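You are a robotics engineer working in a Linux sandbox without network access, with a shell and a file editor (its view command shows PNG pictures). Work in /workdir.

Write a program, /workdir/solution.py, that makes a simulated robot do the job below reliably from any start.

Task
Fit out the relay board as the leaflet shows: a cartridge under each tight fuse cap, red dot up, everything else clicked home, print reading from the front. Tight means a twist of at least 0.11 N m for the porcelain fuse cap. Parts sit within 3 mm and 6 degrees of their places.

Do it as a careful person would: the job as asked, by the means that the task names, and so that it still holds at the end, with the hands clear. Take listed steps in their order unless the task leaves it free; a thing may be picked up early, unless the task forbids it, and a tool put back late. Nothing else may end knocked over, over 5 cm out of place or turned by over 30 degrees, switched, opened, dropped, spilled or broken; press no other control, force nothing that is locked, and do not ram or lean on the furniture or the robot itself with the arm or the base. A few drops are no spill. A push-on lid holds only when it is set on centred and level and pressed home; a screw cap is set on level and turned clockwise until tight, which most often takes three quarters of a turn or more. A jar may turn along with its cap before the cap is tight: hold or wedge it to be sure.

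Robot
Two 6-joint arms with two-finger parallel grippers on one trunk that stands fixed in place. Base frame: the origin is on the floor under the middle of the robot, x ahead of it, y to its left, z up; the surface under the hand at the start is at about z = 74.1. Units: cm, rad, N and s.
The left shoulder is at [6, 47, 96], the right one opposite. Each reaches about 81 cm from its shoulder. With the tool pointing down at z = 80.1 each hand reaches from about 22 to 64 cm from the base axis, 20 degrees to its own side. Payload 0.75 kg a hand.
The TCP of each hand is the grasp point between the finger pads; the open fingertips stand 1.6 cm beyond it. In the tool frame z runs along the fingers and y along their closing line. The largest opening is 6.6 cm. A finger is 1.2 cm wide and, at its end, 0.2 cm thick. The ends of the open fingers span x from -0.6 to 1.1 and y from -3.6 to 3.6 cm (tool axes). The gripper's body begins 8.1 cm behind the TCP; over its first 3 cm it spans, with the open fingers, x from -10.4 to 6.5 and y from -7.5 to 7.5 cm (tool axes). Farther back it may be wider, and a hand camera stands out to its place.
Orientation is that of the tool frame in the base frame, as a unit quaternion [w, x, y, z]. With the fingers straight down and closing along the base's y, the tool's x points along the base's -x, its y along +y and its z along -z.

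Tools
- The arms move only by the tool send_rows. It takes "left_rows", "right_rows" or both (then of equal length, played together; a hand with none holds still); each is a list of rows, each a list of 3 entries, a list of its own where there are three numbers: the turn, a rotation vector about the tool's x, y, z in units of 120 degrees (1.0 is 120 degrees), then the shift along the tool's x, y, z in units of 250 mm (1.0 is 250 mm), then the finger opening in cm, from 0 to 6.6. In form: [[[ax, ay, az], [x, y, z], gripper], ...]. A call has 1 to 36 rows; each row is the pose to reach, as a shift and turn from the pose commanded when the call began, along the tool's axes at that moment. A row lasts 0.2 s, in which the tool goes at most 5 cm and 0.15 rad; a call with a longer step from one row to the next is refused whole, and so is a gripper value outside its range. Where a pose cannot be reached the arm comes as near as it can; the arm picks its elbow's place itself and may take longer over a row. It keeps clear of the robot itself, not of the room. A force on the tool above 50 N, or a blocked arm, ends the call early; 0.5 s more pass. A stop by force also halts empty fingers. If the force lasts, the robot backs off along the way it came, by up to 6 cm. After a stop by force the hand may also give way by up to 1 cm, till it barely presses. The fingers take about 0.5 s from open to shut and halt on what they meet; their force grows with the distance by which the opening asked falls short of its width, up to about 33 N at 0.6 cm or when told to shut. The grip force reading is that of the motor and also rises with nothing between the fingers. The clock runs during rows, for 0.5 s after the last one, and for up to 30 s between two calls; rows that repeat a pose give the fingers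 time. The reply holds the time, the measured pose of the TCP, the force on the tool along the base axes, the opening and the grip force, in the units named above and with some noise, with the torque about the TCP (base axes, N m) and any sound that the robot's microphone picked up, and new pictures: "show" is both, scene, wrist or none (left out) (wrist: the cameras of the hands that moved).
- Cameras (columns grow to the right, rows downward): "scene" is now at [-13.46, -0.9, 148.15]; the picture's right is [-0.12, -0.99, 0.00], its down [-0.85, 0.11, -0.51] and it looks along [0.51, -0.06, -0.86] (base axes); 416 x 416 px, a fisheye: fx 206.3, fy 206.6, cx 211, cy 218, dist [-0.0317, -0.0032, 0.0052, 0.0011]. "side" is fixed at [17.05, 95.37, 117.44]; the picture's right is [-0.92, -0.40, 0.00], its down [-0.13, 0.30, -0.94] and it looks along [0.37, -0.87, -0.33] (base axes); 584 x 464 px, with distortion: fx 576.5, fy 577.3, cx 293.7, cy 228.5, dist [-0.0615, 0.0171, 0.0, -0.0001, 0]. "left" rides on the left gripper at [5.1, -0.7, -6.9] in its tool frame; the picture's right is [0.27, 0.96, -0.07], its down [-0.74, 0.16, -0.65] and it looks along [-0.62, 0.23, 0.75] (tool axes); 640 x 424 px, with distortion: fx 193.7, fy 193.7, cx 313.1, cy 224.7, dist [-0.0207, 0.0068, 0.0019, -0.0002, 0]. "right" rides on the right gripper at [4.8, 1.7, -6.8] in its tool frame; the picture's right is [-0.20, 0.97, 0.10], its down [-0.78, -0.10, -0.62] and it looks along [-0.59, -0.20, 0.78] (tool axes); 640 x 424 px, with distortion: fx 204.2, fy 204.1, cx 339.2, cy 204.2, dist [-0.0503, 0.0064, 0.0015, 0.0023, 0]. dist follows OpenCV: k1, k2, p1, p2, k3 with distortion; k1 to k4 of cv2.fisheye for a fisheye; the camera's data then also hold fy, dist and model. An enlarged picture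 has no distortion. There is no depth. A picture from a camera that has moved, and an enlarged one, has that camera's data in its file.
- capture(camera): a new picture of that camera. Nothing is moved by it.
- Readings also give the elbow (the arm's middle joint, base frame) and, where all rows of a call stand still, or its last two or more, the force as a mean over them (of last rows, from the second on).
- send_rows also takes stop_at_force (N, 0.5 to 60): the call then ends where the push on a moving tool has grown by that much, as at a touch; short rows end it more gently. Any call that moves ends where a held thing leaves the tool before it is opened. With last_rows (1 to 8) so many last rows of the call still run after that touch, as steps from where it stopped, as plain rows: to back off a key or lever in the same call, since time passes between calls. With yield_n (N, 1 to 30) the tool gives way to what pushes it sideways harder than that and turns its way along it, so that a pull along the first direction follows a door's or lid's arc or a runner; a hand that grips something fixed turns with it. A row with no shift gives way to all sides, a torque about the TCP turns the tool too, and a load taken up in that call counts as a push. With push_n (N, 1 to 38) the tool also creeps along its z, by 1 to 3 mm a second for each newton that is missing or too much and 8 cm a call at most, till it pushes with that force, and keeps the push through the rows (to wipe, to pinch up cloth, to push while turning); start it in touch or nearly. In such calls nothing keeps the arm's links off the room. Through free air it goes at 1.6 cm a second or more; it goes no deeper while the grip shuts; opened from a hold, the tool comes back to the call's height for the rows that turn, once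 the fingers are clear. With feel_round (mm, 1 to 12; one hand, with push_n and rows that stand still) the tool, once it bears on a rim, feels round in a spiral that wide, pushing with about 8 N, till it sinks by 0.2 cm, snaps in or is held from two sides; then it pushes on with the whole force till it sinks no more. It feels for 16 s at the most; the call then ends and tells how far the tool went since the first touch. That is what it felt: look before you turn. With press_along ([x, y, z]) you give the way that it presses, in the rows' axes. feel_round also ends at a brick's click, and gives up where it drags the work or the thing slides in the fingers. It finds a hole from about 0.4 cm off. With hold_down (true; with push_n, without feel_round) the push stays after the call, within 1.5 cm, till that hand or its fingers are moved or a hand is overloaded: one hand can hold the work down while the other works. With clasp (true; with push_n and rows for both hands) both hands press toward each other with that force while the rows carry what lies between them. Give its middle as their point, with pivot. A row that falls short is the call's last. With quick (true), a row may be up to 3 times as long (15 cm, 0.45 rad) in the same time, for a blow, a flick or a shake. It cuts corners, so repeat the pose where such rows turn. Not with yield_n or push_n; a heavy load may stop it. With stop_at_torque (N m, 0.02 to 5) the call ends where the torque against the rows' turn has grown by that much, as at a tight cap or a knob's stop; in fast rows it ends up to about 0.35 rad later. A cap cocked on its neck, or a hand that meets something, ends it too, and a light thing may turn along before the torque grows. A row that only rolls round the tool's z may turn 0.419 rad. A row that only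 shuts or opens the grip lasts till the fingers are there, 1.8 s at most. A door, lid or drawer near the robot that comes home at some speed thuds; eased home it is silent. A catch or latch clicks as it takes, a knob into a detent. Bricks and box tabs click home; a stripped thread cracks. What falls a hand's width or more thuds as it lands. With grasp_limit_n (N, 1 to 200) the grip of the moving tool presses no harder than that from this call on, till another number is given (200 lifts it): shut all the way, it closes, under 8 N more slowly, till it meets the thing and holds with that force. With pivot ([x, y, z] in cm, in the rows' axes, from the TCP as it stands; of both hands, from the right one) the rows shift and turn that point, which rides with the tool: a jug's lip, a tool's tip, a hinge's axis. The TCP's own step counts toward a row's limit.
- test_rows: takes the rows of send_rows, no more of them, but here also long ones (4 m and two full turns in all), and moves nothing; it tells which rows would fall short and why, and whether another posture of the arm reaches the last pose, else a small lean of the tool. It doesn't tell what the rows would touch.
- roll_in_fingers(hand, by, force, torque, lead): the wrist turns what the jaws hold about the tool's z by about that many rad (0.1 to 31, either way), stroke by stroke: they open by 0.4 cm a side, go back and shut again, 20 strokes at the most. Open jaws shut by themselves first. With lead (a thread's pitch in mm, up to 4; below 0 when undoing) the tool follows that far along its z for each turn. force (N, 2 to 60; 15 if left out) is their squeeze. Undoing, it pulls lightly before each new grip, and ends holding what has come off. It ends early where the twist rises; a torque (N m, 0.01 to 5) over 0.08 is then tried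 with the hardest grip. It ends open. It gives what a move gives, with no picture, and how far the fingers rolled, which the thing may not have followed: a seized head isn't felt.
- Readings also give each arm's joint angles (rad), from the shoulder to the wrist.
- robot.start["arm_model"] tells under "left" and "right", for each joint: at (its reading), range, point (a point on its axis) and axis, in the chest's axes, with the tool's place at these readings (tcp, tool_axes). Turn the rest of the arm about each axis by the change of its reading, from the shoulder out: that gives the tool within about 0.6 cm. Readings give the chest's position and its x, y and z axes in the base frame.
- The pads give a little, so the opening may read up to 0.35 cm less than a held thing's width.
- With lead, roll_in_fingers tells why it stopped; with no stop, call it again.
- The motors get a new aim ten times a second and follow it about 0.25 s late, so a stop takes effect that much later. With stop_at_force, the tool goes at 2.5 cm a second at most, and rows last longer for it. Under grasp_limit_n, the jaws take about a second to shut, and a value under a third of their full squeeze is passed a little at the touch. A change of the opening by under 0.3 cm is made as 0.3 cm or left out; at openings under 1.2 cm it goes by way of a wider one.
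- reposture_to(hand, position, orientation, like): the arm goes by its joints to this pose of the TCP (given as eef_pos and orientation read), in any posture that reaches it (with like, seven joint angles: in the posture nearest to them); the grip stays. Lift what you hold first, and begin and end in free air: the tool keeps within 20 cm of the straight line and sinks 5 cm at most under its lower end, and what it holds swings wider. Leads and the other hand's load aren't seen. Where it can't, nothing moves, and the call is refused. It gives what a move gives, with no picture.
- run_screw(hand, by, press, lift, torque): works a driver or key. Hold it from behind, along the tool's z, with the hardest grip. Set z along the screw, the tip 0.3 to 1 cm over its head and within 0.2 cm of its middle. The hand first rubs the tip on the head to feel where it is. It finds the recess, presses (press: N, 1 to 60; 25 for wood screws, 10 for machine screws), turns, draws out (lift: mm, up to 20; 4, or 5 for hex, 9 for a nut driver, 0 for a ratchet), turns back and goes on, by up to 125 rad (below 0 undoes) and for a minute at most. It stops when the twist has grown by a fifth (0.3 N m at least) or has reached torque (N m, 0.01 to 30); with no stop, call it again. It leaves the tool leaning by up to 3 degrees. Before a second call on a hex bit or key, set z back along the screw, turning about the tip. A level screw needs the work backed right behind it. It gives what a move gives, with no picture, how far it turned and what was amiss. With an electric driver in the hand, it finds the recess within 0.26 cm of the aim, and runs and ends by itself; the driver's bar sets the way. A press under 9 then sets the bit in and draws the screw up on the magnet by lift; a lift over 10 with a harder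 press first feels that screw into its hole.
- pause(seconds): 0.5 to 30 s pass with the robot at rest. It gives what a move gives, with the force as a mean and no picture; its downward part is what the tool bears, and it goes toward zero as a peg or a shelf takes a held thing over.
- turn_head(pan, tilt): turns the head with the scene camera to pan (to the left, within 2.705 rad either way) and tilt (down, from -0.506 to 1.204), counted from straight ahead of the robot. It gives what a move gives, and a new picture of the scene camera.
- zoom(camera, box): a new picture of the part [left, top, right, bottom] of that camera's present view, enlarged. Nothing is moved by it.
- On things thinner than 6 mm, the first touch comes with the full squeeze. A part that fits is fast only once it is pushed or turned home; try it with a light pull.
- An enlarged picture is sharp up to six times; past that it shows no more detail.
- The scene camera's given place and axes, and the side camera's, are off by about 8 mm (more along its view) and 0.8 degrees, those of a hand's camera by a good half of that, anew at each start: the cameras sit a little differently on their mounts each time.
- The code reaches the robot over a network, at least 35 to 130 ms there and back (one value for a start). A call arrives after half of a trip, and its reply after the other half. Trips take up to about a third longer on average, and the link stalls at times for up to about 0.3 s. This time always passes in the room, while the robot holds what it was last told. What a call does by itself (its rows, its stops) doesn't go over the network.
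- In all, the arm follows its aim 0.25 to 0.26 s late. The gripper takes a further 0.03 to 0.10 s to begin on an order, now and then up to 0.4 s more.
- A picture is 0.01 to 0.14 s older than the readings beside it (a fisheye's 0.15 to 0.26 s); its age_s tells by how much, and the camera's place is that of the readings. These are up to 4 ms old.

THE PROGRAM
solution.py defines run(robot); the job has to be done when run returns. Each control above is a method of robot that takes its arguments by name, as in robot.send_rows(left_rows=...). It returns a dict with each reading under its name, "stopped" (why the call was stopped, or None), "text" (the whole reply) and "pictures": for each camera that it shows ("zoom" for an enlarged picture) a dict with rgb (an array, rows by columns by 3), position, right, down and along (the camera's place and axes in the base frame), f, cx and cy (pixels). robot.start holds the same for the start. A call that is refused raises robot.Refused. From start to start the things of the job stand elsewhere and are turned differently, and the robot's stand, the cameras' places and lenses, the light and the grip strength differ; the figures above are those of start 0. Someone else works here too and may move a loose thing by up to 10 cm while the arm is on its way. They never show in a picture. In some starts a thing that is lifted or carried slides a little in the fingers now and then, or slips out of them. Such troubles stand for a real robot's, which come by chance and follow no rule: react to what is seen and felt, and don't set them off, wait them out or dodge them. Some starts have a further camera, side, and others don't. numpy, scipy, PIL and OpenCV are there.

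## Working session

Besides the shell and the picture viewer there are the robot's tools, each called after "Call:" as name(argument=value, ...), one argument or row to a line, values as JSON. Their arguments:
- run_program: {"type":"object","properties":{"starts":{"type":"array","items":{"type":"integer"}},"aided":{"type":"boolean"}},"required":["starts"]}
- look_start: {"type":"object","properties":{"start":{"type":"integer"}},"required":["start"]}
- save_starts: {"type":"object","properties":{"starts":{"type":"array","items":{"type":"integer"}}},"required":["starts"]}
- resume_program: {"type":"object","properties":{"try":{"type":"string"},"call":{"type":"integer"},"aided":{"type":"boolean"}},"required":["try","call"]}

Start 0 reads:
clock: 0.0
left_eef_pos: [37.16, 29.1, 105.66]
left_orientation: [-0.008, 0.002, 1.0, 0.003]
left_wrist_force: [0.4, 0.6, 0.2]
left_torque: [-0.01, 0.01, 0.02]
left_grip_width: 6.6
left_finger_force: 0.0
left_joint angles: [0.52, 0.01, 0.0, 1.571, 0.002, 1.578, 0.517]
left_elbow: [11.39, 43.89, 125.9]
right_eef_pos: [35.15, -1.48, 98.34]
right_orientation: [-0.005, -0.003, 1.0, -0.008]
right_wrist_force: [0.8, 0.9, -0.3]
right_torque: [-0.05, 0.03, 0.0]
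right_grip_width: 6.6
right_finger_force: 0.2
right_joint angles: [1.0, 0.747, 0.0, 0.677, 0.002, 1.737, 0.995]
right_elbow: [19.38, -26.2, 114.0]
chest position: [-0.0, -0.01, 96.01]
chest axes: [[1.0, 0.0, 0.0], [0.0, 1.0, 0.0], [0.0, 0.0, 1.0]]
head pan, tilt: [-0.126, 1.033]
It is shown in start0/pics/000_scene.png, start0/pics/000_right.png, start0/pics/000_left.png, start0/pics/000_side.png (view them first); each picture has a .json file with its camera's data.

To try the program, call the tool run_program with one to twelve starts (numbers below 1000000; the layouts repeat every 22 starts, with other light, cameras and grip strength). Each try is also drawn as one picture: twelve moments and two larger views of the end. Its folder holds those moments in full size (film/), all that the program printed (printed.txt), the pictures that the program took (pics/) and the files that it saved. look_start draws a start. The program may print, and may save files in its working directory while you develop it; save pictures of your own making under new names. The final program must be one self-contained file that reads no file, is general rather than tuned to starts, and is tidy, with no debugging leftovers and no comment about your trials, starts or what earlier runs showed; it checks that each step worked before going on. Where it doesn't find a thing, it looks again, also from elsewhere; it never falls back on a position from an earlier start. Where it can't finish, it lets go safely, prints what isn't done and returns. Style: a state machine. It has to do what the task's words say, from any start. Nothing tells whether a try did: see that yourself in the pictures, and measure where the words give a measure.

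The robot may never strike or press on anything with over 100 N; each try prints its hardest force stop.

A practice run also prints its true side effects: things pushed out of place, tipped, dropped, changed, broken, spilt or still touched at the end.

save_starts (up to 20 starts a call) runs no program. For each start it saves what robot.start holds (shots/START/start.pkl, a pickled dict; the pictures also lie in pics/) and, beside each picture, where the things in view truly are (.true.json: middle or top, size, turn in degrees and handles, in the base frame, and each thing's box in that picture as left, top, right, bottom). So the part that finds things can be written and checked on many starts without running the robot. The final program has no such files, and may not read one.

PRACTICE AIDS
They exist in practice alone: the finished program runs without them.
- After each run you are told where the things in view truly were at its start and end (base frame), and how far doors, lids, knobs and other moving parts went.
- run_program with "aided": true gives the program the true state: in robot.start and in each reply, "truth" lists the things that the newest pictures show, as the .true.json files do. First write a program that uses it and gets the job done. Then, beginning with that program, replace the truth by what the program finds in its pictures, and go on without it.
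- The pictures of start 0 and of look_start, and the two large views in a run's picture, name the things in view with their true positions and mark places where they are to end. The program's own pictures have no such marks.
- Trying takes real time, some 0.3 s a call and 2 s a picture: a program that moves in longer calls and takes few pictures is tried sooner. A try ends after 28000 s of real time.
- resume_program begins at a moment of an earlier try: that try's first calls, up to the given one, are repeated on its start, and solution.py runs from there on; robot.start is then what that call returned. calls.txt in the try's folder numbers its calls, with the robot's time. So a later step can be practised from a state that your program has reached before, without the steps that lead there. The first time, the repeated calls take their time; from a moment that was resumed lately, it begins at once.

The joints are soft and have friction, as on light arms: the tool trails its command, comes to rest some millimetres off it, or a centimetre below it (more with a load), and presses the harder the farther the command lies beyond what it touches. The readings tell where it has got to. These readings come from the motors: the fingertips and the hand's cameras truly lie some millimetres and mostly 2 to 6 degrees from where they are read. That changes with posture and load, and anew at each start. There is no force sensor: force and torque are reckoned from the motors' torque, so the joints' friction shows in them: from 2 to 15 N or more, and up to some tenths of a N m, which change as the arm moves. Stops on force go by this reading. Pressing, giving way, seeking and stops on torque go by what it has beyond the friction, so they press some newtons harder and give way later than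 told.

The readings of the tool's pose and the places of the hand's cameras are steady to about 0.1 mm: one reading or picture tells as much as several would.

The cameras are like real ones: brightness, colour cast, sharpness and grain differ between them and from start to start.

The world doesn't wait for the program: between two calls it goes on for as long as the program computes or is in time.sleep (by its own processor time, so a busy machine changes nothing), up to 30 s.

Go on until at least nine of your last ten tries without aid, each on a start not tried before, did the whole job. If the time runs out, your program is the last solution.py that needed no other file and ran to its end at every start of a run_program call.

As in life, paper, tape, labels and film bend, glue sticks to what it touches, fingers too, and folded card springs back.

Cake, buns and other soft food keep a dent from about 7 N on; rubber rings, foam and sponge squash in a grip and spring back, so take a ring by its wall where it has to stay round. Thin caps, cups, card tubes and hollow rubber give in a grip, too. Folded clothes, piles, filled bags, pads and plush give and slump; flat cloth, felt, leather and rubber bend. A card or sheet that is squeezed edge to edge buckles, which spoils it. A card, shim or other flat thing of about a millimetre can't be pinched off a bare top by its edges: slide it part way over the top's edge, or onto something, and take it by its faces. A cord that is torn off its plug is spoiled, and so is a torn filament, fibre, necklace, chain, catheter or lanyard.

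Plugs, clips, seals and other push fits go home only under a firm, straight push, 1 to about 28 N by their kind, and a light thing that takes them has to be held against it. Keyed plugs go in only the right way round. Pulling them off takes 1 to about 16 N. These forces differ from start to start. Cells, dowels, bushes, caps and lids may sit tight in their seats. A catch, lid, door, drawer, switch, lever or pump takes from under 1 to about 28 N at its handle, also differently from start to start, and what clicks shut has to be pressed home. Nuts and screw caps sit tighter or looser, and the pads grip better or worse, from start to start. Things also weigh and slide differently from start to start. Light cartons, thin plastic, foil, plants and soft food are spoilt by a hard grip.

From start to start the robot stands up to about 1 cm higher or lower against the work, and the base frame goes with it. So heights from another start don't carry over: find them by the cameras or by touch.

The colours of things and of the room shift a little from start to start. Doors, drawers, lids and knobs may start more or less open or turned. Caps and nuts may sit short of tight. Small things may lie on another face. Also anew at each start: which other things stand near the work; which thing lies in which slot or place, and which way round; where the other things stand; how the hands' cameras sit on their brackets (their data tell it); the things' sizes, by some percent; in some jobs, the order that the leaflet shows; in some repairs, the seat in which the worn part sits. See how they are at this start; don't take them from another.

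```bash
cd /workdir; ls -laR . | head -50; cat start0/pics/*.json; nproc; free -g; python3 -c "import cv2, numpy, scipy; print(cv2.__version__, numpy.__version__, scipy.__version__)"; pip list 2>/dev/null
```

```text
.:
total 16
drwxr-xr-x  4 agent agent 4096 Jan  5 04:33 .
drwxr-xr-x 22 root  root  4096 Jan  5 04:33 ..
drwxr-xr-x  2 agent agent 4096 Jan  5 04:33 pics
drwxr-xr-x  3 agent agent 4096 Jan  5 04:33 start0

./pics:
total 8
drwxr-xr-x 2 agent agent 4096 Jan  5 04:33 .
drwxr-xr-x 4 agent agent 4096 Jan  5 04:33 ..

./start0:
total 12
drwxr-xr-x 3 agent agent 4096 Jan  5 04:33 .
drwxr-xr-x 4 agent agent 4096 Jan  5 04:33 ..
drwxr-xr-x 2 agent agent 4096 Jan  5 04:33 pics

./start0/pics:
total 1468
drwxr-xr-x 2 agent agent   4096 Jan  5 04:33 .
drwxr-xr-x 3 agent agent   4096 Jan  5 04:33 ..
-rw-r--r-- 1 agent agent    274 Jan  1  1970 000_left.json
-rw-r--r-- 1 agent agent 430891 Jan  1  1970 000_left.png
-rw-r--r-- 1 agent agent    274 Jan  1  1970 000_right.json
-rw-r--r-- 1 agent agent 366478 Jan  1  1970 000_right.png
-rw-r--r-- 1 agent agent    273 Jan  1  1970 000_scene.json
-rw-r--r-- 1 agent agent 276488 Jan  1  1970 000_scene.png
-rw-r--r-- 1 agent agent    271 Jan  1  1970 000_side.json
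-rw-r--r-- 1 agent agent 395416 Jan  1  1970 000_side.png
{"position": [32.14, 28.17, 112.59], "right": [-0.2636, 0.961, 0.0836], "down": [0.7514, 0.1502, 0.6425], "along": [0.6049, 0.2322, -0.7617], "f": 193.7, "cx": 313.1, "cy": 224.7, "fy": 193.7, "dist": [-0.0207, 0.0068, 0.0019, -0.0002, 0], "model": "radial", "age_s": 0.023}{"position": [30.58, 0.4, 105.13], "right": [0.1983, 0.9732, -0.1164], "down": [0.7862, -0.0871, 0.6119], "along": [0.5853, -0.2129, -0.7823], "f": 204.2, "cx": 339.2, "cy": 204.2, "fy": 204.1, "dist": [-0.0503, 0.0064, 0.0015, 0.0023, 0], "model": "radial", "age_s": 0.029}{"position": [-13.46, -0.9, 148.15], "right": [-0.1245, -0.9922, 0.0], "down": [-0.8522, 0.107, -0.5122], "along": [0.5082, -0.0638, -0.8589], "f": 206.3, "cx": 211.0, "cy": 218.0, "fy": 206.6, "dist": [-0.0317, -0.0032, 0.0052, 0.0011], "model": "fisheye", "age_s": 0.164}{"position": [17.05, 95.37, 117.44], "right": [-0.9184, -0.3957, 0.0], "down": [-0.131, 0.3039, -0.9436], "along": [0.3734, -0.8666, -0.331], "f": 576.5, "cx": 293.7, "cy": 228.5, "fy": 577.3, "dist": [-0.0615, 0.0171, 0.0, -0.0001, 0], "model": "radial", "age_s": 0.033}2
               total        used        free      shared  buff/cache   available
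Mem:               3           0           3           0           0           3
Swap:              0           0           0
4.12.0 2.3.5 1.16.1
```

View /workdir/start0/pics/000_scene.png

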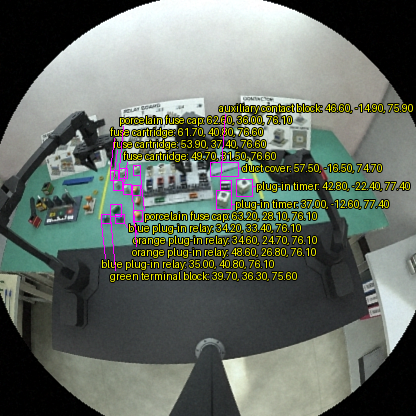

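View /workdir/start0/pics/000_right.png

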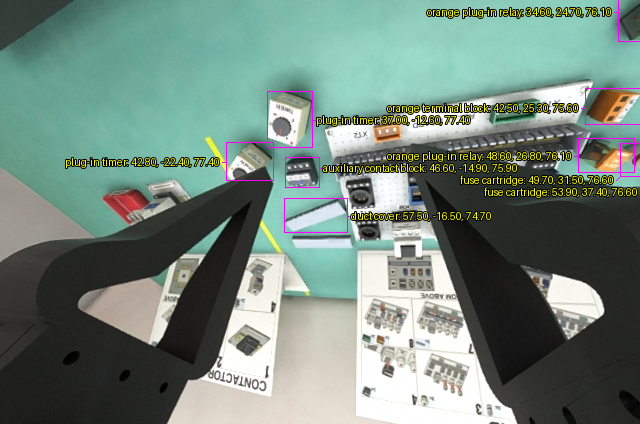

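View /workdir/start0/pics/000_left.png

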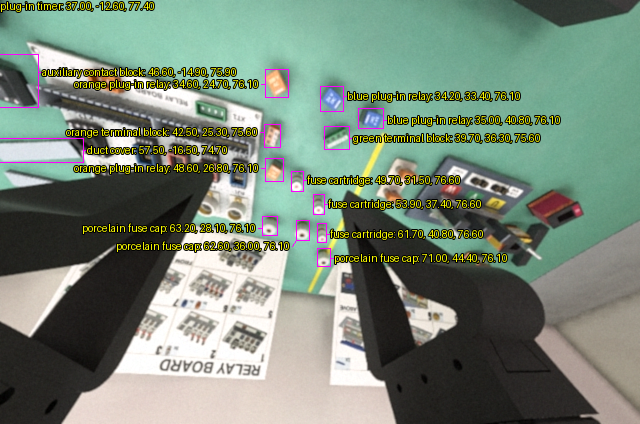

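View /workdir/start0/pics/000_side.png

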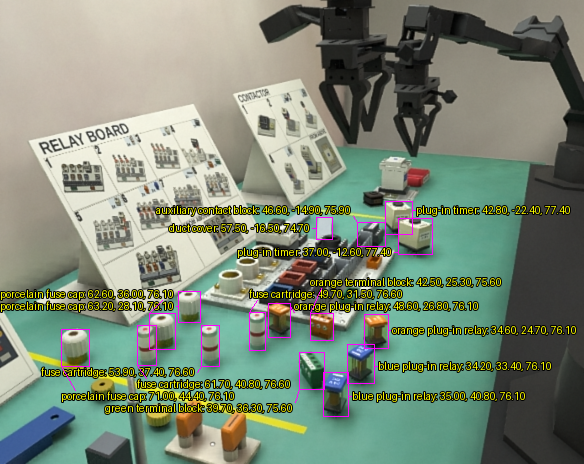

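Call:
save_starts(
  starts=[0,1,2,3,4,5,6,7,8,9,10,11],
)

```text
shots/0: start.pkl, pics/000_scene.true.json, pics/000_right.true.json, pics/000_left.true.json, pics/000_side.true.json
shots/1: start.pkl, pics/000_scene.true.json, pics/000_right.true.json, pics/000_left.true.json, pics/000_side.true.json
shots/2: start.pkl, pics/000_scene.true.json, pics/000_right.true.json, pics/000_left.true.json, pics/000_side.true.json
shots/3: start.pkl, pics/000_scene.true.json, pics/000_right.true.json, pics/000_left.true.json, pics/000_side.true.json
shots/4: start.pkl, pics/000_scene.true.json, pics/000_right.true.json, pics/000_left.true.json, pics/000_side.true.json
shots/5: start.pkl, pics/000_scene.true.json, pics/000_right.true.json, pics/000_left.true.json, pics/000_side.true.json
shots/6: start.pkl, pics/000_scene.true.json, pics/000_right.true.json, pics/000_left.true.json, pics/000_side.true.json
shots/7: start.pkl, pics/000_scene.true.json, pics/000_right.true.json, pics/000_left.true.json, pics/000_side.true.json
shots/8: start.pkl, pics/000_scene.true.json, pics/000_right.true.json, pics/000_left.true.json, pics/000_side.true.json
shots/9: start.pkl, pics/000_scene.true.json, pics/000_right.true.json, pics/000_left.true.json, pics/000_side.true.json
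shots/10: start.pkl, pics/000_scene.true.json, pics/000_right.true.json, pics/000_left.true.json, pics/000_side.true.json
shots/11: start.pkl, pics/000_scene.true.json, pics/000_right.true.json, pics/000_left.true.json, pics/000_side.true.json
```

Call:
look_start(
  start=0,
)

```text
clock: 0.0
left_eef_pos: [37.16, 29.1, 105.66]
left_orientation: [-0.008, 0.002, 1.0, 0.003]
left_wrist_force: [0.4, 0.6, 0.2]
left_torque: [-0.01, 0.01, 0.02]
left_grip_width: 6.6
left_finger_force: 0.0
left_joint angles: [0.52, 0.01, 0.0, 1.571, 0.002, 1.578, 0.517]
left_elbow: [11.39, 43.89, 125.9]
right_eef_pos: [35.15, -1.48, 98.34]
right_orientation: [-0.005, -0.003, 1.0, -0.008]
right_wrist_force: [0.8, 0.9, -0.3]
right_torque: [-0.05, 0.03, 0.0]
right_grip_width: 6.6
right_finger_force: 0.2
right_joint angles: [1.0, 0.747, 0.0, 0.677, 0.002, 1.737, 0.995]
right_elbow: [19.38, -26.2, 114.0]
chest position: [-0.0, -0.01, 96.01]
chest axes: [[1.0, 0.0, 0.0], [0.0, 1.0, 0.0], [0.0, 0.0, 1.0]]
head pan, tilt: [-0.126, 1.033]
pictures: runs/002_start0/pics/000_scene.png, runs/002_start0/pics/000_right.png, runs/002_start0/pics/000_left.png, runs/002_start0/pics/000_side.png
```

```bash
cd /workdir; ls -R shots/0 runs; python3 -c "
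import json,pickle
for c in ['scene','left','right','side']:
    d=json.load(open(f'shots/0/pics/000_{c}.true.json'))
    print(c,type(d))
    if c=='scene' or c=='side': print(json.dumps(d)[:9000])
s=pickle.load(open('shots/0/start.pkl','rb'))
for k,v in s.items():
    if k=='pictures':
        for c,p in v.items(): print(c,{a:(b.shape if hasattr(b,'shape') and a=='rgb' else b) for a,b in p.items()})
    else: print(k,':',v)
"
```

```text
runs:
002_start0

runs/002_start0:
pics

runs/002_start0/pics:
000_left.json
000_left.png
000_right.json
000_right.png
000_scene.json
000_scene.png
000_side.json
000_side.png

shots/0:
pics
start.pkl

shots/0/pics:
000_left.json
000_left.png
000_left.true.json
000_right.json
000_right.png
000_right.true.json
000_scene.json
000_scene.png
000_scene.true.json
000_side.json
000_side.png
000_side.true.json
scene <class 'dict'>
{"time_s": 0.0, "things": [{"name": "fuse cartridge", "centre": [49.7, 31.5, 76.6], "size": [2.1, 2.1, 5.0], "yaw": -73.0, "tilt": 0, "foot_top_z": [74.1, 79.1], "box": [123, 184, 131, 194]}, {"name": "fuse cartridge", "centre": [53.9, 37.4, 76.6], "size": [2.1, 2.1, 5.0], "yaw": -49.0, "tilt": 0, "foot_top_z": [74.1, 79.1], "box": [113, 180, 122, 190]}, {"name": "fuse cartridge", "centre": [61.7, 40.8, 76.6], "size": [2.1, 2.1, 5.0], "yaw": -74.0, "tilt": 0, "foot_top_z": [74.1, 79.1], "box": [110, 170, 118, 180]}, {"name": "porcelain fuse cap", "centre": [63.2, 28.1, 76.1], "size": [3.4, 3.4, 4.1], "yaw": -111.0, "tilt": 0, "foot_top_z": [74.1, 78.2], "box": [133, 165, 140, 175]}, {"name": "porcelain fuse cap", "centre": [62.6, 36.0, 76.1], "size": [3.4, 3.4, 4.1], "yaw": -44.0, "tilt": 0, "foot_top_z": [74.1, 78.2], "box": [119, 168, 127, 178]}, {"name": "porcelain fuse cap", "centre": [71.0, 44.4, 76.1], "size":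 [3.4, 3.4, 4.1], "yaw": 8.0, "tilt": 0, "foot_top_z": [74.1, 78.2]}, {"name": "blue plug-in relay", "centre": [34.2, 33.4, 76.1], "size": [2.1, 2.7, 4.1], "yaw": 161.0, "tilt": 0, "foot_top_z": [74.1, 78.2], "box": [115, 214, 124, 223]}, {"name": "orange plug-in relay", "centre": [34.6, 24.7, 76.1], "size": [2.1, 2.7, 4.1], "yaw": 131.0, "tilt": 0, "foot_top_z": [74.1, 78.2], "box": [133, 210, 142, 221]}, {"name": "orange plug-in relay", "centre": [48.6, 26.8, 76.1], "size": [2.1, 2.7, 4.1], "yaw": -108.0, "tilt": 0, "foot_top_z": [74.1, 78.2], "box": [132, 185, 140, 195]}, {"name": "blue plug-in relay", "centre": [35.0, 40.8, 76.1], "size": [2.1, 2.7, 4.1], "yaw": 3.0, "tilt": 0, "foot_top_z": [74.1, 78.2], "box": [101, 214, 110, 223]}, {"name": "plug-in timer", "centre": [37.0, -12.6, 77.4], "size": [4.0, 5.0, 6.7], "yaw": -120.0, "tilt": 0, "foot_top_z": [74.1, 80.8], "box": [216, 190, 231, 209]}, {"name": "plug-in timer", "centre": [42.8, -22.4, 77.4], "size": [4.0, 5.0, 6.7], "yaw": -146.0, "tilt": 0, "foot_top_z": [74.1, 80.8], "box": [236, 179, 252, 196]}, {"name": "auxiliary contact block", "centre": [46.6, -14.9, 75.9], "size": [4.4, 4.6, 3.6], "yaw": -91.0, "tilt": 0, "foot_top_z": [74.1, 77.7], "box": [220, 180, 231, 190]}, {"name": "green terminal block", "centre": [39.7, 36.3, 75.6], "size": [4.1, 1.8, 3.0], "yaw": 134.0, "tilt": 0, "foot_top_z": [74.1, 77.1], "box": [110, 204, 121, 216]}, {"name": "orange terminal block", "centre": [42.5, 25.3, 75.6], "size": [3.1, 1.8, 3.0], "yaw": 172.0, "tilt": 0, "foot_top_z": [74.1, 77.1]}, {"name": "duct cover", "centre": [57.5, -16.5, 74.7], "size": [14.3, 3.1, 1.2], "yaw": -71.0, "tilt": 0, "foot_top_z": [74.1, 75.3], "box": [210, 162, 238, 176]}]}
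left <class 'dict'>
right <class 'dict'>
side <class 'dict'>
{"time_s": 0.0, "things": [{"name": "fuse cartridge", "centre": [49.7, 31.5, 76.6], "size": [2.1, 2.1, 5.0], "yaw": -73.0, "tilt": 0, "foot_top_z": [74.1, 79.1], "box": [249, 312, 265, 350]}, {"name": "fuse cartridge", "centre": [53.9, 37.4, 76.6], "size": [2.1, 2.1, 5.0], "yaw": -49.0, "tilt": 0, "foot_top_z": [74.1, 79.1], "box": [201, 325, 219, 366]}, {"name": "fuse cartridge", "centre": [61.7, 40.8, 76.6], "size": [2.1, 2.1, 5.0], "yaw": -74.0, "tilt": 0, "foot_top_z": [74.1, 79.1], "box": [137, 325, 156, 365]}, {"name": "porcelain fuse cap", "centre": [63.2, 28.1, 76.1], "size": [3.4, 3.4, 4.1], "yaw": -111.0, "tilt": 0, "foot_top_z": [74.1, 78.2], "box": [178, 291, 200, 322]}, {"name": "porcelain fuse cap", "centre": [62.6, 36.0, 76.1], "size": [3.4, 3.4, 4.1], "yaw": -44.0, "tilt": 0, "foot_top_z": [74.1, 78.2], "box": [149, 313, 175, 349]}, {"name": "porcelain fuse cap", "centre": [71.0, 44.4, 76.1], "size": [3.4, 3.4, 4.1], "yaw": 8.0, "tilt": 0, "foot_top_z": [74.1, 78.2], "box": [61, 329, 89, 366]}, {"name": "blue plug-in relay", "centre": [34.2, 33.4, 76.1], "size": [2.1, 2.7, 4.1], "yaw": 161.0, "tilt": 0, "foot_top_z": [74.1, 78.2], "box": [347, 344, 374, 383]}, {"name": "orange plug-in relay", "centre": [34.6, 24.7, 76.1], "size": [2.1, 2.7, 4.1], "yaw": 131.0, "tilt": 0, "foot_top_z": [74.1, 78.2], "box": [364, 314, 388, 348]}, {"name": "orange plug-in relay", "centre": [48.6, 26.8, 76.1], "size": [2.1, 2.7, 4.1], "yaw": -108.0, "tilt": 0, "foot_top_z": [74.1, 78.2], "box": [268, 303, 290, 337]}, {"name": "blue plug-in relay", "centre": [35.0, 40.8, 76.1], "size": [2.1, 2.7, 4.1], "yaw": 3.0, "tilt": 0, "foot_top_z": [74.1, 78.2], "box": [323, 372, 348, 416]}, {"name": "plug-in timer", "centre":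 [37.0, -12.6, 77.4], "size": [4.0, 5.0, 6.7], "yaw": -120.0, "tilt": 0, "foot_top_z": [74.1, 80.8], "box": [398, 218, 432, 254]}, {"name": "plug-in timer", "centre": [42.8, -22.4, 77.4], "size": [4.0, 5.0, 6.7], "yaw": -146.0, "tilt": 0, "foot_top_z": [74.1, 80.8], "box": [385, 201, 412, 234]}, {"name": "auxiliary contact block", "centre": [46.6, -14.9, 75.9], "size": [4.4, 4.6, 3.6], "yaw": -91.0, "tilt": 0, "foot_top_z": [74.1, 77.7], "box": [357, 222, 385, 246]}, {"name": "green terminal block", "centre": [39.7, 36.3, 75.6], "size": [4.1, 1.8, 3.0], "yaw": 134.0, "tilt": 0, "foot_top_z": [74.1, 77.1], "box": [299, 352, 324, 389]}, {"name": "orange terminal block", "centre": [42.5, 25.3, 75.6], "size": [3.1, 1.8, 3.0], "yaw": 172.0, "tilt": 0, "foot_top_z": [74.1, 77.1], "box": [310, 313, 333, 340]}, {"name": "duct cover", "centre": [57.5, -16.5, 74.7], "size": [14.3, 3.1, 1.2], "yaw": -71.0, "tilt": 0, "foot_top_z": [74.1, 75.3], "box": [316, 217, 332, 239]}]}
stopped : None
text : clock: 0.0
left_eef_pos: [37.16, 29.1, 105.66]
left_orientation: [-0.008, 0.002, 1.0, 0.003]
left_wrist_force: [0.4, 0.6, 0.2]
left_torque: [-0.01, 0.01, 0.02]
left_grip_width: 6.6
left_finger_force: 0.0
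left_joint angles: [0.52, 0.01, 0.0, 1.571, 0.002, 1.578, 0.517]
left_elbow: [11.39, 43.89, 125.9]
right_eef_pos: [35.15, -1.48, 98.34]
right_orientation: [-0.005, -0.003, 1.0, -0.008]
right_wrist_force: [0.8, 0.9, -0.3]
right_torque: [-0.05, 0.03, 0.0]
right_grip_width: 6.6
right_finger_force: 0.2
right_joint angles: [1.0, 0.747, 0.0, 0.677, 0.002, 1.737, 0.995]
right_elbow: [19.38, -26.2, 114.0]
chest position: [-0.0, -0.01, 96.01]
chest axes: [[1.0, 0.0, 0.0], [0.0, 1.0, 0.0], [0.0, 0.0, 1.0]]
head pan, tilt: [-0.126, 1.033]
clock : 0.0
left_eef_pos : [37.16, 29.1, 105.66]
left_orientation : [-0.008, 0.002, 1.0, 0.003]
left_wrist_force : [0.4, 0.6, 0.2]
left_torque : [-0.01, 0.01, 0.02]
left_grip_width : 6.6
left_finger_force : 0.0
left_joint angles : [0.52, 0.01, 0.0, 1.571, 0.002, 1.578, 0.517]
left_elbow : [11.39, 43.89, 125.9]
right_eef_pos : [35.15, -1.48, 98.34]
right_orientation : [-0.005, -0.003, 1.0, -0.008]
right_wrist_force : [0.8, 0.9, -0.3]
right_torque : [-0.05, 0.03, 0.0]
right_grip_width : 6.6
right_finger_force : 0.2
right_joint angles : [1.0, 0.747, 0.0, 0.677, 0.002, 1.737, 0.995]
right_elbow : [19.38, -26.2, 114.0]
chest position : [-0.0, -0.01, 96.01]
chest axes : [[1.0, 0.0, 0.0], [0.0, 1.0, 0.0], [0.0, 0.0, 1.0]]
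head pan, tilt : [-0.126, 1.033]
scene {'position': array([-13.46,  -0.9 , 148.15]), 'right': array([-0.1245, -0.9922,  0.    ]), 'down': array([-0.8522,  0.107 , -0.5122]), 'along': array([ 0.5082, -0.0638, -0.8589]), 'f': 206.3, 'cx': 211.0, 'cy': 218.0, 'fy': 206.6, 'dist': array([-0.0317, -0.0032,  0.0052,  0.0011]), 'model': 'fisheye', 'age_s': 0.164, 'rgb': (416, 416, 3)}
right {'position': array([ 30.58,   0.4 , 105.13]), 'right': array([ 0.1983,  0.9732, -0.1164]), 'down': array([ 0.7862, -0.0871,  0.6119]), 'along': array([ 0.5853, -0.2129, -0.7823]), 'f': 204.2, 'cx': 339.2, 'cy': 204.2, 'fy': 204.1, 'dist': array([-0.0503,  0.0064,  0.0015,  0.0023,  0.    ]), 'model': 'radial', 'age_s': 0.029, 'rgb': (424, 640, 3)}
left {'position': array([ 32.14,  28.17, 112.59]), 'right': array([-0.2636,  0.961 ,  0.0836]), 'down': array([0.7514, 0.1502, 0.6425]), 'along': array([ 0.6049,  0.2322, -0.7617]), 'f': 193.7, 'cx': 313.1, 'cy': 224.7, 'fy': 193.7, 'dist': array([-0.0207,  0.0068,  0.0019, -0.0002,  0.    ]), 'model': 'radial', 'age_s': 0.023, 'rgb': (424, 640, 3)}
side {'position': array([ 17.05,  95.37, 117.44]), 'right': array([-0.9184, -0.3957,  0.    ]), 'down': array([-0.131 ,  0.3039, -0.9436]), 'along': array([ 0.3734, -0.8666, -0.331 ]), 'f': 576.5, 'cx': 293.7, 'cy': 228.5, 'fy': 577.3, 'dist': array([-0.0615,  0.0171,  0.    , -0.0001,  0.    ]), 'model': 'radial', 'age_s': 0.033, 'rgb': (464, 584, 3)}
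arm_model : {'left': {'at': [0.52046, 0.01065, 0.0, 1.5701, 0.00209, 1.5776, 0.51609], 'range': [[-3.05433, 3.05433], [-1.81514, 1.22173], [0.0, 0.0], [0.03491, 3.10669], [-3.05433, 3.05433], [-1.8326, 2.19911], [-3.05433, 3.05433]], 'point': [[6.0, 47.0, -4.81], [6.0, 47.0, 0.0], [6.0, 47.0, 0.0], [11.44, 43.88, 29.93], [28.8, 33.94, 29.73], [37.47, 28.96, 29.63], [37.31, 29.03, 19.16]], 'axis': [[0.0, 0.0, -1.0], [0.4972, 0.8676, 0.0], [0.0, 0.0, 0.0], [0.4972, 0.8676, 0.0], [-0.8676, 0.4972, 0.01], [0.4972, 0.8676, -0.0021], [0.0156, -0.0066, 0.9999]], 'slides': [False, False, False, False, False, False, False], 'tcp': [37.17, 29.1, 9.66], 'tool_axes': [[-0.9999, 0.0034, 0.0149], [0.0035, 1.0, 0.0065], [-0.0148, 0.0066, -0.9999]]}, 'right': {'at': [1.00042, 0.7477, 0.0, 0.67771, 0.00157, 1.73608, 0.99484], 'range': [[-3.05433, 3.05433], [-1.81514, 1.22173], [0.0, 0.0], [0.03491, 3.10669], [-3.05433, 3.05433], [-1.8326, 2.19911], [-3.05433, 3.05433]], 'point': [[6.0, -47.0, -4.8], [6.0, -47.0, 0.0], [6.0, -47.0, 0.0], [19.37, -26.16, 17.95], [30.06, -9.5, 20.85], [35.4, -1.17, 22.3], [35.27, -1.34, 11.83]], 'axis': [[0.0, 0.0, 1.0], [-0.8417, 0.5399, 0.0], [0.0, 0.0, 0.0], [-0.8417, 0.5399, 0.0], [0.5342, 0.8328, 0.145], [-0.8418, 0.5397, 0.0016], [-0.012, -0.0158, -0.9998]], 'slides': [False, False, False, False, False, False, False], 'tcp': [35.17, -1.49, 2.33], 'tool_axes': [[-0.9999, -0.0049, 0.0113], [-0.0051, 0.9999, -0.0157], [-0.0112, -0.0158, -0.9998]]}}
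```

Call:
save_starts(
  starts=[12,13,14,15,16,17,18,19,20,21],
)

```text
shots/12: start.pkl, pics/000_scene.true.json, pics/000_right.true.json, pics/000_left.true.json, pics/000_side.true.json
shots/13: start.pkl, pics/000_scene.true.json, pics/000_right.true.json, pics/000_left.true.json, pics/000_side.true.json
shots/14: start.pkl, pics/000_scene.true.json, pics/000_right.true.json, pics/000_left.true.json, pics/000_side.true.json
shots/15: start.pkl, pics/000_scene.true.json, pics/000_right.true.json, pics/000_left.true.json, pics/000_side.true.json
shots/16: start.pkl, pics/000_scene.true.json, pics/000_right.true.json, pics/000_left.true.json, pics/000_side.true.json
shots/17: start.pkl, pics/000_scene.true.json, pics/000_right.true.json, pics/000_left.true.json, pics/000_side.true.json
shots/18: start.pkl, pics/000_scene.true.json, pics/000_right.true.json, pics/000_left.true.json, pics/000_side.true.json
shots/19: start.pkl, pics/000_scene.true.json, pics/000_right.true.json, pics/000_left.true.json, pics/000_side.true.json
shots/20: start.pkl, pics/000_scene.true.json, pics/000_right.true.json, pics/000_left.true.json, pics/000_side.true.json
shots/21: start.pkl, pics/000_scene.true.json, pics/000_right.true.json, pics/000_left.true.json, pics/000_side.true.json
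```

```bash
cd /workdir; mkdir -p tmp; cat > tmp/ov.py <<'E'
import json,pickle,cv2,numpy as np,sys,os
ims=[]
for s in range(22):
    if not os.path.exists(f'shots/{s}'): continue
    st=pickle.load(open(f'shots/{s}/start.pkl','rb'))
    th={}
    for c in st['pictures']:
        for t in json.load(open(f'shots/{s}/pics/000_{c}.true.json'))['things']:
            th[(t['name'],tuple(t.get('centre',t.get('top',[0]))))]=t
    print('==',s,list(st['pictures']),st['left_eef_pos'],st['right_eef_pos'])
    for k in sorted(th): 
        t=th[k]; print('   ',t['name'],t.get('centre'),t.get('size'),t.get('yaw'),t.get('tilt'),{a:b for a,b in t.items() if a not in('name','centre','size','yaw','tilt','box','foot_top_z')})
E
python3 tmp/ov.py | head -150
```

```text
== 0 ['scene', 'right', 'left', 'side'] [37.16, 29.1, 105.66] [35.15, -1.48, 98.34]
    auxiliary contact block [46.6, -14.9, 75.9] [4.4, 4.6, 3.6] -91.0 0 {}
    blue plug-in relay [34.2, 33.4, 76.1] [2.1, 2.7, 4.1] 161.0 0 {}
    blue plug-in relay [35.0, 40.8, 76.1] [2.1, 2.7, 4.1] 3.0 0 {}
    duct cover [57.5, -16.5, 74.7] [14.3, 3.1, 1.2] -71.0 0 {}
    fuse cartridge [49.7, 31.5, 76.6] [2.1, 2.1, 5.0] -73.0 0 {}
    fuse cartridge [53.9, 37.4, 76.6] [2.1, 2.1, 5.0] -49.0 0 {}
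    fuse cartridge [61.7, 40.8, 76.6] [2.1, 2.1, 5.0] -74.0 0 {}
    green terminal block [39.7, 36.3, 75.6] [4.1, 1.8, 3.0] 134.0 0 {}
    orange plug-in relay [34.6, 24.7, 76.1] [2.1, 2.7, 4.1] 131.0 0 {}
    orange plug-in relay [48.6, 26.8, 76.1] [2.1, 2.7, 4.1] -108.0 0 {}
    orange terminal block [42.5, 25.3, 75.6] [3.1, 1.8, 3.0] 172.0 0 {}
    plug-in timer [37.0, -12.6, 77.4] [4.0, 5.0, 6.7] -120.0 0 {}
    plug-in timer [42.8, -22.4, 77.4] [4.0, 5.0, 6.7] -146.0 0 {}
    porcelain fuse cap [62.6, 36.0, 76.1] [3.4, 3.4, 4.1] -44.0 0 {}
    porcelain fuse cap [63.2, 28.1, 76.1] [3.4, 3.4, 4.1] -111.0 0 {}
    porcelain fuse cap [71.0, 44.4, 76.1] [3.4, 3.4, 4.1] 8.0 0 {}
== 1 ['scene', 'right', 'left', 'side'] [30.01, 29.09, 111.73] [34.82, -4.9, 98.53]
    auxiliary contact block [36.1, 45.6, 75.9] [4.7, 4.9, 3.8] -56.0 0 {}
    blue plug-in relay [35.8, 27.2, 76.2] [2.2, 2.9, 4.3] -73.0 0 {}
    blue plug-in relay [36.7, -8.5, 76.2] [2.2, 2.9, 4.3] 115.0 0 {}
    duct cover [54.6, -22.3, 74.7] [15.0, 3.3, 1.3] -64.0 0 {}
    fuse cartridge [45.7, 36.9, 76.7] [2.2, 2.2, 5.3] -74.0 0 {}
    fuse cartridge [50.3, 47.7, 76.7] [2.2, 2.2, 5.3] -82.0 0 {}
    fuse cartridge [51.2, 30.6, 76.7] [2.2, 2.2, 5.3] -87.0 0 {}
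    green terminal block [38.9, 39.6, 75.6] [4.3, 1.9, 3.2] -107.0 0 {}
    orange plug-in relay [30.7, 23.9, 76.2] [2.2, 2.9, 4.3] -56.0 0 {}
    orange plug-in relay [44.0, 32.6, 76.2] [2.2, 2.9, 4.3] -59.0 0 {}
    orange terminal block [48.9, -9.0, 75.6] [3.2, 1.9, 3.2] -171.0 0 {}
    plug-in timer [35.0, 32.9, 77.6] [4.2, 5.3, 7.1] 82.0 0 {}
    plug-in timer [41.9, -21.2, 77.6] [4.2, 5.3, 7.1] -73.0 0 {}
    porcelain fuse cap [57.4, 37.5, 76.2] [3.6, 3.6, 4.3] -33.0 0 {}
    porcelain fuse cap [58.5, 31.5, 76.2] [3.6, 3.6, 4.3] -91.0 0 {}
    porcelain fuse cap [65.0, 42.3, 76.2] [3.6, 3.6, 4.3] -27.0 0 {}
== 2 ['scene', 'right', 'left', 'side'] [36.46, 29.74, 108.2] [35.22, -1.16, 99.87]
    auxiliary contact block [41.5, -13.8, 75.0] [4.1, 4.3, 3.4] -86.0 0 {}
    blue plug-in relay [34.1, 31.1, 75.3] [2.0, 2.5, 3.8] 80.0 0 {}
    blue plug-in relay [36.3, 27.2, 75.3] [2.0, 2.5, 3.8] -152.0 0 {}
    duct cover [57.0, -21.5, 73.9] [13.3, 2.9, 1.1] -80.0 0 {}
    fuse cartridge [44.4, 28.5, 75.7] [2.0, 2.0, 4.7] -66.0 0 {}
    fuse cartridge [54.3, 31.1, 75.7] [2.0, 2.0, 4.7] -74.0 0 {}
    fuse cartridge [59.0, 42.9, 75.7] [2.0, 2.0, 4.7] -86.0 0 {}
    green terminal block [39.3, 40.3, 74.8] [3.8, 1.7, 2.8] -78.0 0 {}
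    orange plug-in relay [29.6, 25.9, 75.3] [2.0, 2.5, 3.8] -93.0 0 {}
    orange plug-in relay [48.2, 30.5, 75.3] [2.0, 2.5, 3.8] 107.0 0 {}
    orange terminal block [44.8, 41.3, 74.8] [2.9, 1.7, 2.8] -89.0 0 {}
    plug-in timer [34.4, -9.7, 76.5] [3.7, 4.7, 6.3] -103.0 0 {}
    plug-in timer [36.6, -26.8, 76.5] [3.7, 4.7, 6.3] -129.0 0 {}
    porcelain fuse cap [62.5, 29.9, 75.3] [3.2, 3.2, 3.8] -88.0 0 {}
    porcelain fuse cap [63.6, 48.0, 75.3] [3.2, 3.2, 3.8] 27.0 0 {}
    porcelain fuse cap [67.6, 38.2, 75.3] [3.2, 3.2, 3.8] -62.0 0 {}
== 3 ['scene', 'right', 'left', 'side'] [35.94, 31.62, 107.32] [28.61, -2.9, 106.27]
    auxiliary contact block [54.9, -16.5, 75.3] [4.2, 4.4, 3.4] -78.0 0 {}
    blue plug-in relay [40.0, 24.3, 75.5] [2.0, 2.6, 3.9] -76.0 0 {}
    blue plug-in relay [58.4, 40.2, 75.5] [2.0, 2.6, 3.9] -66.0 0 {}
    duct cover [63.4, -21.8, 74.1] [13.5, 3.0, 1.1] -78.0 0 {}
    fuse cartridge [49.3, 33.9, 75.9] [2.0, 2.0, 4.8] -99.0 0 {}
    fuse cartridge [55.5, 28.7, 75.9] [2.0, 2.0, 4.8] -87.0 0 {}
    fuse cartridge [58.9, 46.5, 75.9] [2.0, 2.0, 4.8] -43.0 0 {}
    green terminal block [29.6, 39.8, 75.0] [3.9, 1.7, 2.9] -81.0 0 {}
    orange plug-in relay [28.8, 34.5, 75.5] [2.0, 2.6, 3.9] -86.0 0 {}
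    orange plug-in relay [48.0, 27.9, 75.5] [2.0, 2.6, 3.9] -78.0 0 {}
    orange terminal block [39.4, 41.4, 75.0] [2.9, 1.7, 2.9] -129.0 0 {}
    plug-in timer [32.7, -15.7, 76.7] [3.8, 4.8, 6.4] -61.0 0 {}
    plug-in timer [35.1, -22.0, 76.7] [3.8, 4.8, 6.4] -100.0 0 {}
    porcelain fuse cap [49.8, 49.2, 75.5] [3.2, 3.2, 3.9] -1.0 0 {}
    porcelain fuse cap [62.7, 31.0, 75.5] [3.2, 3.2, 3.9] -82.0 0 {}
    porcelain fuse cap [71.3, 37.7, 75.5] [3.2, 3.2, 3.9] -52.0 0 {}
== 4 ['scene', 'right', 'left', 'side'] [37.1, 34.58, 100.14] [35.06, -3.27, 100.33]
    auxiliary contact block [50.4, -16.5, 75.2] [4.5, 4.7, 3.6] -127.0 0 {}
    blue plug-in relay [37.1, 34.3, 75.4] [2.1, 2.7, 4.2] -119.0 0 {}
    blue plug-in relay [45.1, 34.6, 75.4] [2.1, 2.7, 4.2] -89.0 0 {}
    duct cover [58.3, -23.9, 74.0] [14.4, 3.1, 1.2] -81.0 0 {}
    fuse cartridge [42.0, 44.5, 75.9] [2.1, 2.1, 5.1] -112.0 0 {}
    fuse cartridge [53.7, 26.7, 75.9] [2.1, 2.1, 5.1] -97.0 0 {}
    fuse cartridge [56.5, 34.1, 75.9] [2.1, 2.1, 5.1] -111.0 0 {}
    green terminal block [49.9, 28.3, 74.9] [4.1, 1.8, 3.0] -105.0 0 {}
    orange plug-in relay [31.3, 15.0, 75.4] [2.1, 2.7, 4.2] -81.0 0 {}
    orange plug-in relay [40.2, 26.9, 75.4] [2.1, 2.7, 4.2] -129.0 0 {}
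    orange terminal block [47.5, 43.1, 74.9] [3.1, 1.8, 3.0] -85.0 0 {}
    plug-in timer [42.8, -15.1, 76.8] [4.1, 5.1, 6.8] -80.0 0 {}
    plug-in timer [47.5, -26.1, 76.8] [4.1, 5.1, 6.8] -80.0 0 {}
    porcelain fuse cap [60.0, 28.7, 75.4] [3.4, 3.4, 4.2] -100.0 0 {}
    porcelain fuse cap [60.9, 35.7, 75.4] [3.4, 3.4, 4.2] -68.0 0 {}
    porcelain fuse cap [61.3, 44.7, 75.4] [3.4, 3.4, 4.2] -35.0 0 {}
== 5 ['scene', 'right', 'left', 'side'] [38.1, 22.35, 102.99] [28.72, -2.97, 105.74]
    auxiliary contact block [49.7, -19.6, 75.1] [4.5, 4.7, 3.7] -74.0 0 {}
    blue plug-in relay [33.6, 26.5, 75.3] [2.2, 2.8, 4.2] -108.0 0 {}
    blue plug-in relay [42.6, 31.2, 75.3] [2.2, 2.8, 4.2] -54.0 0 {}
    duct cover [58.1, -21.0, 73.9] [14.6, 3.2, 1.2] -109.0 0 {}
    fuse cartridge [48.4, 31.1, 75.8] [2.2, 2.2, 5.1] -102.0 0 {}
    fuse cartridge [53.3, 31.8, 75.8] [2.2, 2.2, 5.1] -99.0 0 {}
    fuse cartridge [56.5, 27.6, 75.8] [2.2, 2.2, 5.1] -105.0 0 {}
    green terminal block [36.5, 40.7, 74.8] [4.2, 1.8, 3.1] -89.0 0 {}
    orange plug-in relay [33.1, 19.4, 75.3] [2.2, 2.8, 4.2] -56.0 0 {}
    orange plug-in relay [43.5, 25.8, 75.3] [2.2, 2.8, 4.2] -117.0 0 {}
    orange terminal block [57.1, 42.2, 74.8] [3.1, 1.8, 3.1] -131.0 0 {}
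    plug-in timer [28.5, -2.6, 76.7] [4.1, 5.1, 6.9] -79.0 0 {}
    plug-in timer [41.2, -17.7, 76.7] [4.1, 5.1, 6.9] -109.0 0 {}
    porcelain fuse cap [61.6, 32.3, 75.3] [3.5, 3.5, 4.2] -57.0 0 {}
    porcelain fuse cap [63.8, 41.9, 75.3] [3.5, 3.5, 4.2] -43.0 0 {}
    porcelain fuse cap [64.0, 26.9, 75.3] [3.5, 3.5, 4.2] -69.0 0 {}
== 6 ['scene', 'right', 'left', 'side'] [30.28, 18.26, 108.98] [34.56, -6.83, 103.03]
    auxiliary contact block [46.2, -20.3, 75.9] [4.6, 4.9, 3.8] -123.0 0 {}
    blue plug-in relay [30.1, 21.8, 76.1] [2.2, 2.8, 4.3] -117.0 0 {}
    blue plug-in relay [51.5, 36.8, 76.1] [2.2, 2.8, 4.3] -71.0 0 {}
    duct cover [57.8, -17.5, 74.6] [15.0, 3.3, 1.3] -71.0 0 {}
    fuse cartridge [45.0, 27.2, 76.6] [2.2, 2.2, 5.3] -82.0 0 {}
    fuse cartridge [51.5, 46.5, 76.6] [2.2, 2.2, 5.3] -54.0 0 {}
    fuse cartridge [55.7, 27.1, 76.6] [2.2, 2.2, 5.3] -78.0 0 {}
    green terminal block [34.6, 32.9, 75.5] [4.3, 1.9, 3.2] -94.0 0 {}
    orange plug-in relay [39.2, 31.0, 76.1] [2.2, 2.8, 4.3] -78.0 0 {}
    orange plug-in relay [51.0, 27.6, 76.1] [2.2, 2.8, 4.3] -79.0 0 {}
    orange terminal block [41.6, 39.5, 75.5] [3.2, 1.9, 3.2] -120.0 0 {}
    plug-in timer [32.2, -6.9, 77.5] [4.2, 5.3, 7.1] -61.0 0 {}
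    plug-in timer [36.0, -26.7, 77.5] [4.2, 5.3, 7.1] -76.0 0 {}
    porcelain fuse cap [59.8, 34.5, 76.1] [3.6, 3.6, 4.3] -69.0 0 {}
    porcelain fuse cap [68.5, 25.9, 76.1] [3.6, 3.6, 4.3] -89.0 0 {}
    porcelain fuse cap [70.8, 35.1, 76.1] [3.6, 3.6, 4.3] -15.0 0 {}
== 7 ['scene', 'right', 'left', 'side'] [31.02, 16.95, 110.04] [33.77, -9.74, 97.76]
    auxiliary contact block [47.4, -19.7, 75.1] [4.6, 4.8, 3.7] -107.0 0 {}
    blue plug-in relay [31.3, 20.2, 75.4] [2.2, 2.8, 4.3] -76.0 0 {}
    blue plug-in relay [47.4, 26.0, 75.4] [2.2, 2.8, 4.3] -120.0 0 {}
    duct cover [58.4, -27.4, 73.9] [14.8, 3.2, 1.2] -67.0 0 {}
    fuse cartridge [46.9, 32.3, 75.8] [2.2, 2.2, 5.2] -96.0 0 {}
    fuse cartridge [54.5, 25.3, 75.8] [2.2, 2.2, 5.2] -106.0 0 {}
    fuse cartridge [55.3, 30.7, 75.8] [2.2, 2.2, 5.2] -114.0 0 {}
    green terminal block [43.7, 41.5, 74.8] [4.2, 1.9, 3.1] -50.0 0 {}
    orange plug-in relay [32.5, 30.3, 75.4] [2.2, 2.8, 4.3] -95.0 0 {}
    orange plug-in relay [40.3, 24.0, 75.4] [2.2, 2.8, 4.3] -76.0 0 {}
    orange terminal block [54.3, 36.4, 74.8] [3.2, 1.9, 3.1] -119.0 0 {}
    plug-in timer [31.4, -15.9, 76.7] [4.2, 5.2, 7.0] -70.0 0 {}
    plug-in timer [38.9, -31.9, 76.7] [4.2, 5.2, 7.0] -72.0 0 {}
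    porcelain fuse cap [63.1, 31.2, 75.4] [3.5, 3.5, 4.3] -78.0 0 {}
    porcelain fuse cap [63.4, 23.5, 75.4] [3.5, 3.5, 4.3] -91.0 0 {}
    porcelain fuse cap [64.5, 41.2, 75.4] [3.5, 3.5, 4.3] -36.0 0 {}
== 8 ['scene', 'right', 'left', 'side'] [29.25, 19.82, 110.3] [34.8, -5.59, 102.0]
    auxiliary contact block [47.6, -17.6, 75.4] [4.4, 4.6, 3.6] -98.0 0 {}
    blue plug-in relay [34.1, 21.1, 75.6] [2.1, 2.7, 4.1] -107.0 0 {}
    blue plug-in relay [56.2, 41.4, 75.6] [2.1, 2.7, 4.1] 168.0 0 {}
    duct cover [56.9, -32.7, 74.2] [14.1, 3.1, 1.2] -91.0 0 {}
    fuse cartridge [45.1, 38.8, 76.1] [2.1, 2.1, 5.0] -123.0 0 {}
    fuse cartridge [50.9, 19.3, 76.1] [2.1, 2.1, 5.0] -60.0 0 {}
    fuse cartridge [56.1, 19.4, 76.1] [2.1, 2.1, 5.0] -103.0 0 {}
    green terminal block [46.4, 24.9, 75.1] [4.0, 1.8, 3.0] 22.0 0 {}
    orange plug-in relay [48.2, -27.6, 75.6] [2.1, 2.7, 4.1] 69.0 0 {}
    orange plug-in relay [48.8, 29.7, 75.6] [2.1, 2.7, 4.1] -84.0 0 {}
    orange terminal block [32.2, 16.4, 75.1] [3.0, 1.8, 3.0] 12.0 0 {}
    plug-in timer [32.8, -8.0, 76.9] [4.0, 5.0, 6.6] -84.0 0 {}
    plug-in timer [37.7, 27.2, 76.9] [4.0, 5.0, 6.6] -1.0 0 {}Traceback (most recent call last):
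  File "/workdir/tmp/ov.py", line 12, in <module>
    t=th[k]; print('   ',t['name'],t.get('centre'),t.get('size'),t.get('yaw'),t.get('tilt'),{a:b for a,b in t.items() if a not in('name','centre','size','yaw','tilt','box','foot_top_z')})
             ~~~~~^^^^^^^^^^^^^^^^^^^^^^^^^^^^^^^^^^^^^^^^^^^^^^^^^^^^^^^^^^^^^^^^^^^^^^^^^^^^^^^^^^^^^^^^^^^^^^^^^^^^^^^^^^^^^^^^^^^^^^^^^^^^^^^^^^^^^^^^^^^^^^^^^^^^^^^^^^^^^^^^^^^^^^^^^
BrokenPipeError: [Errno 32] Broken pipe
```

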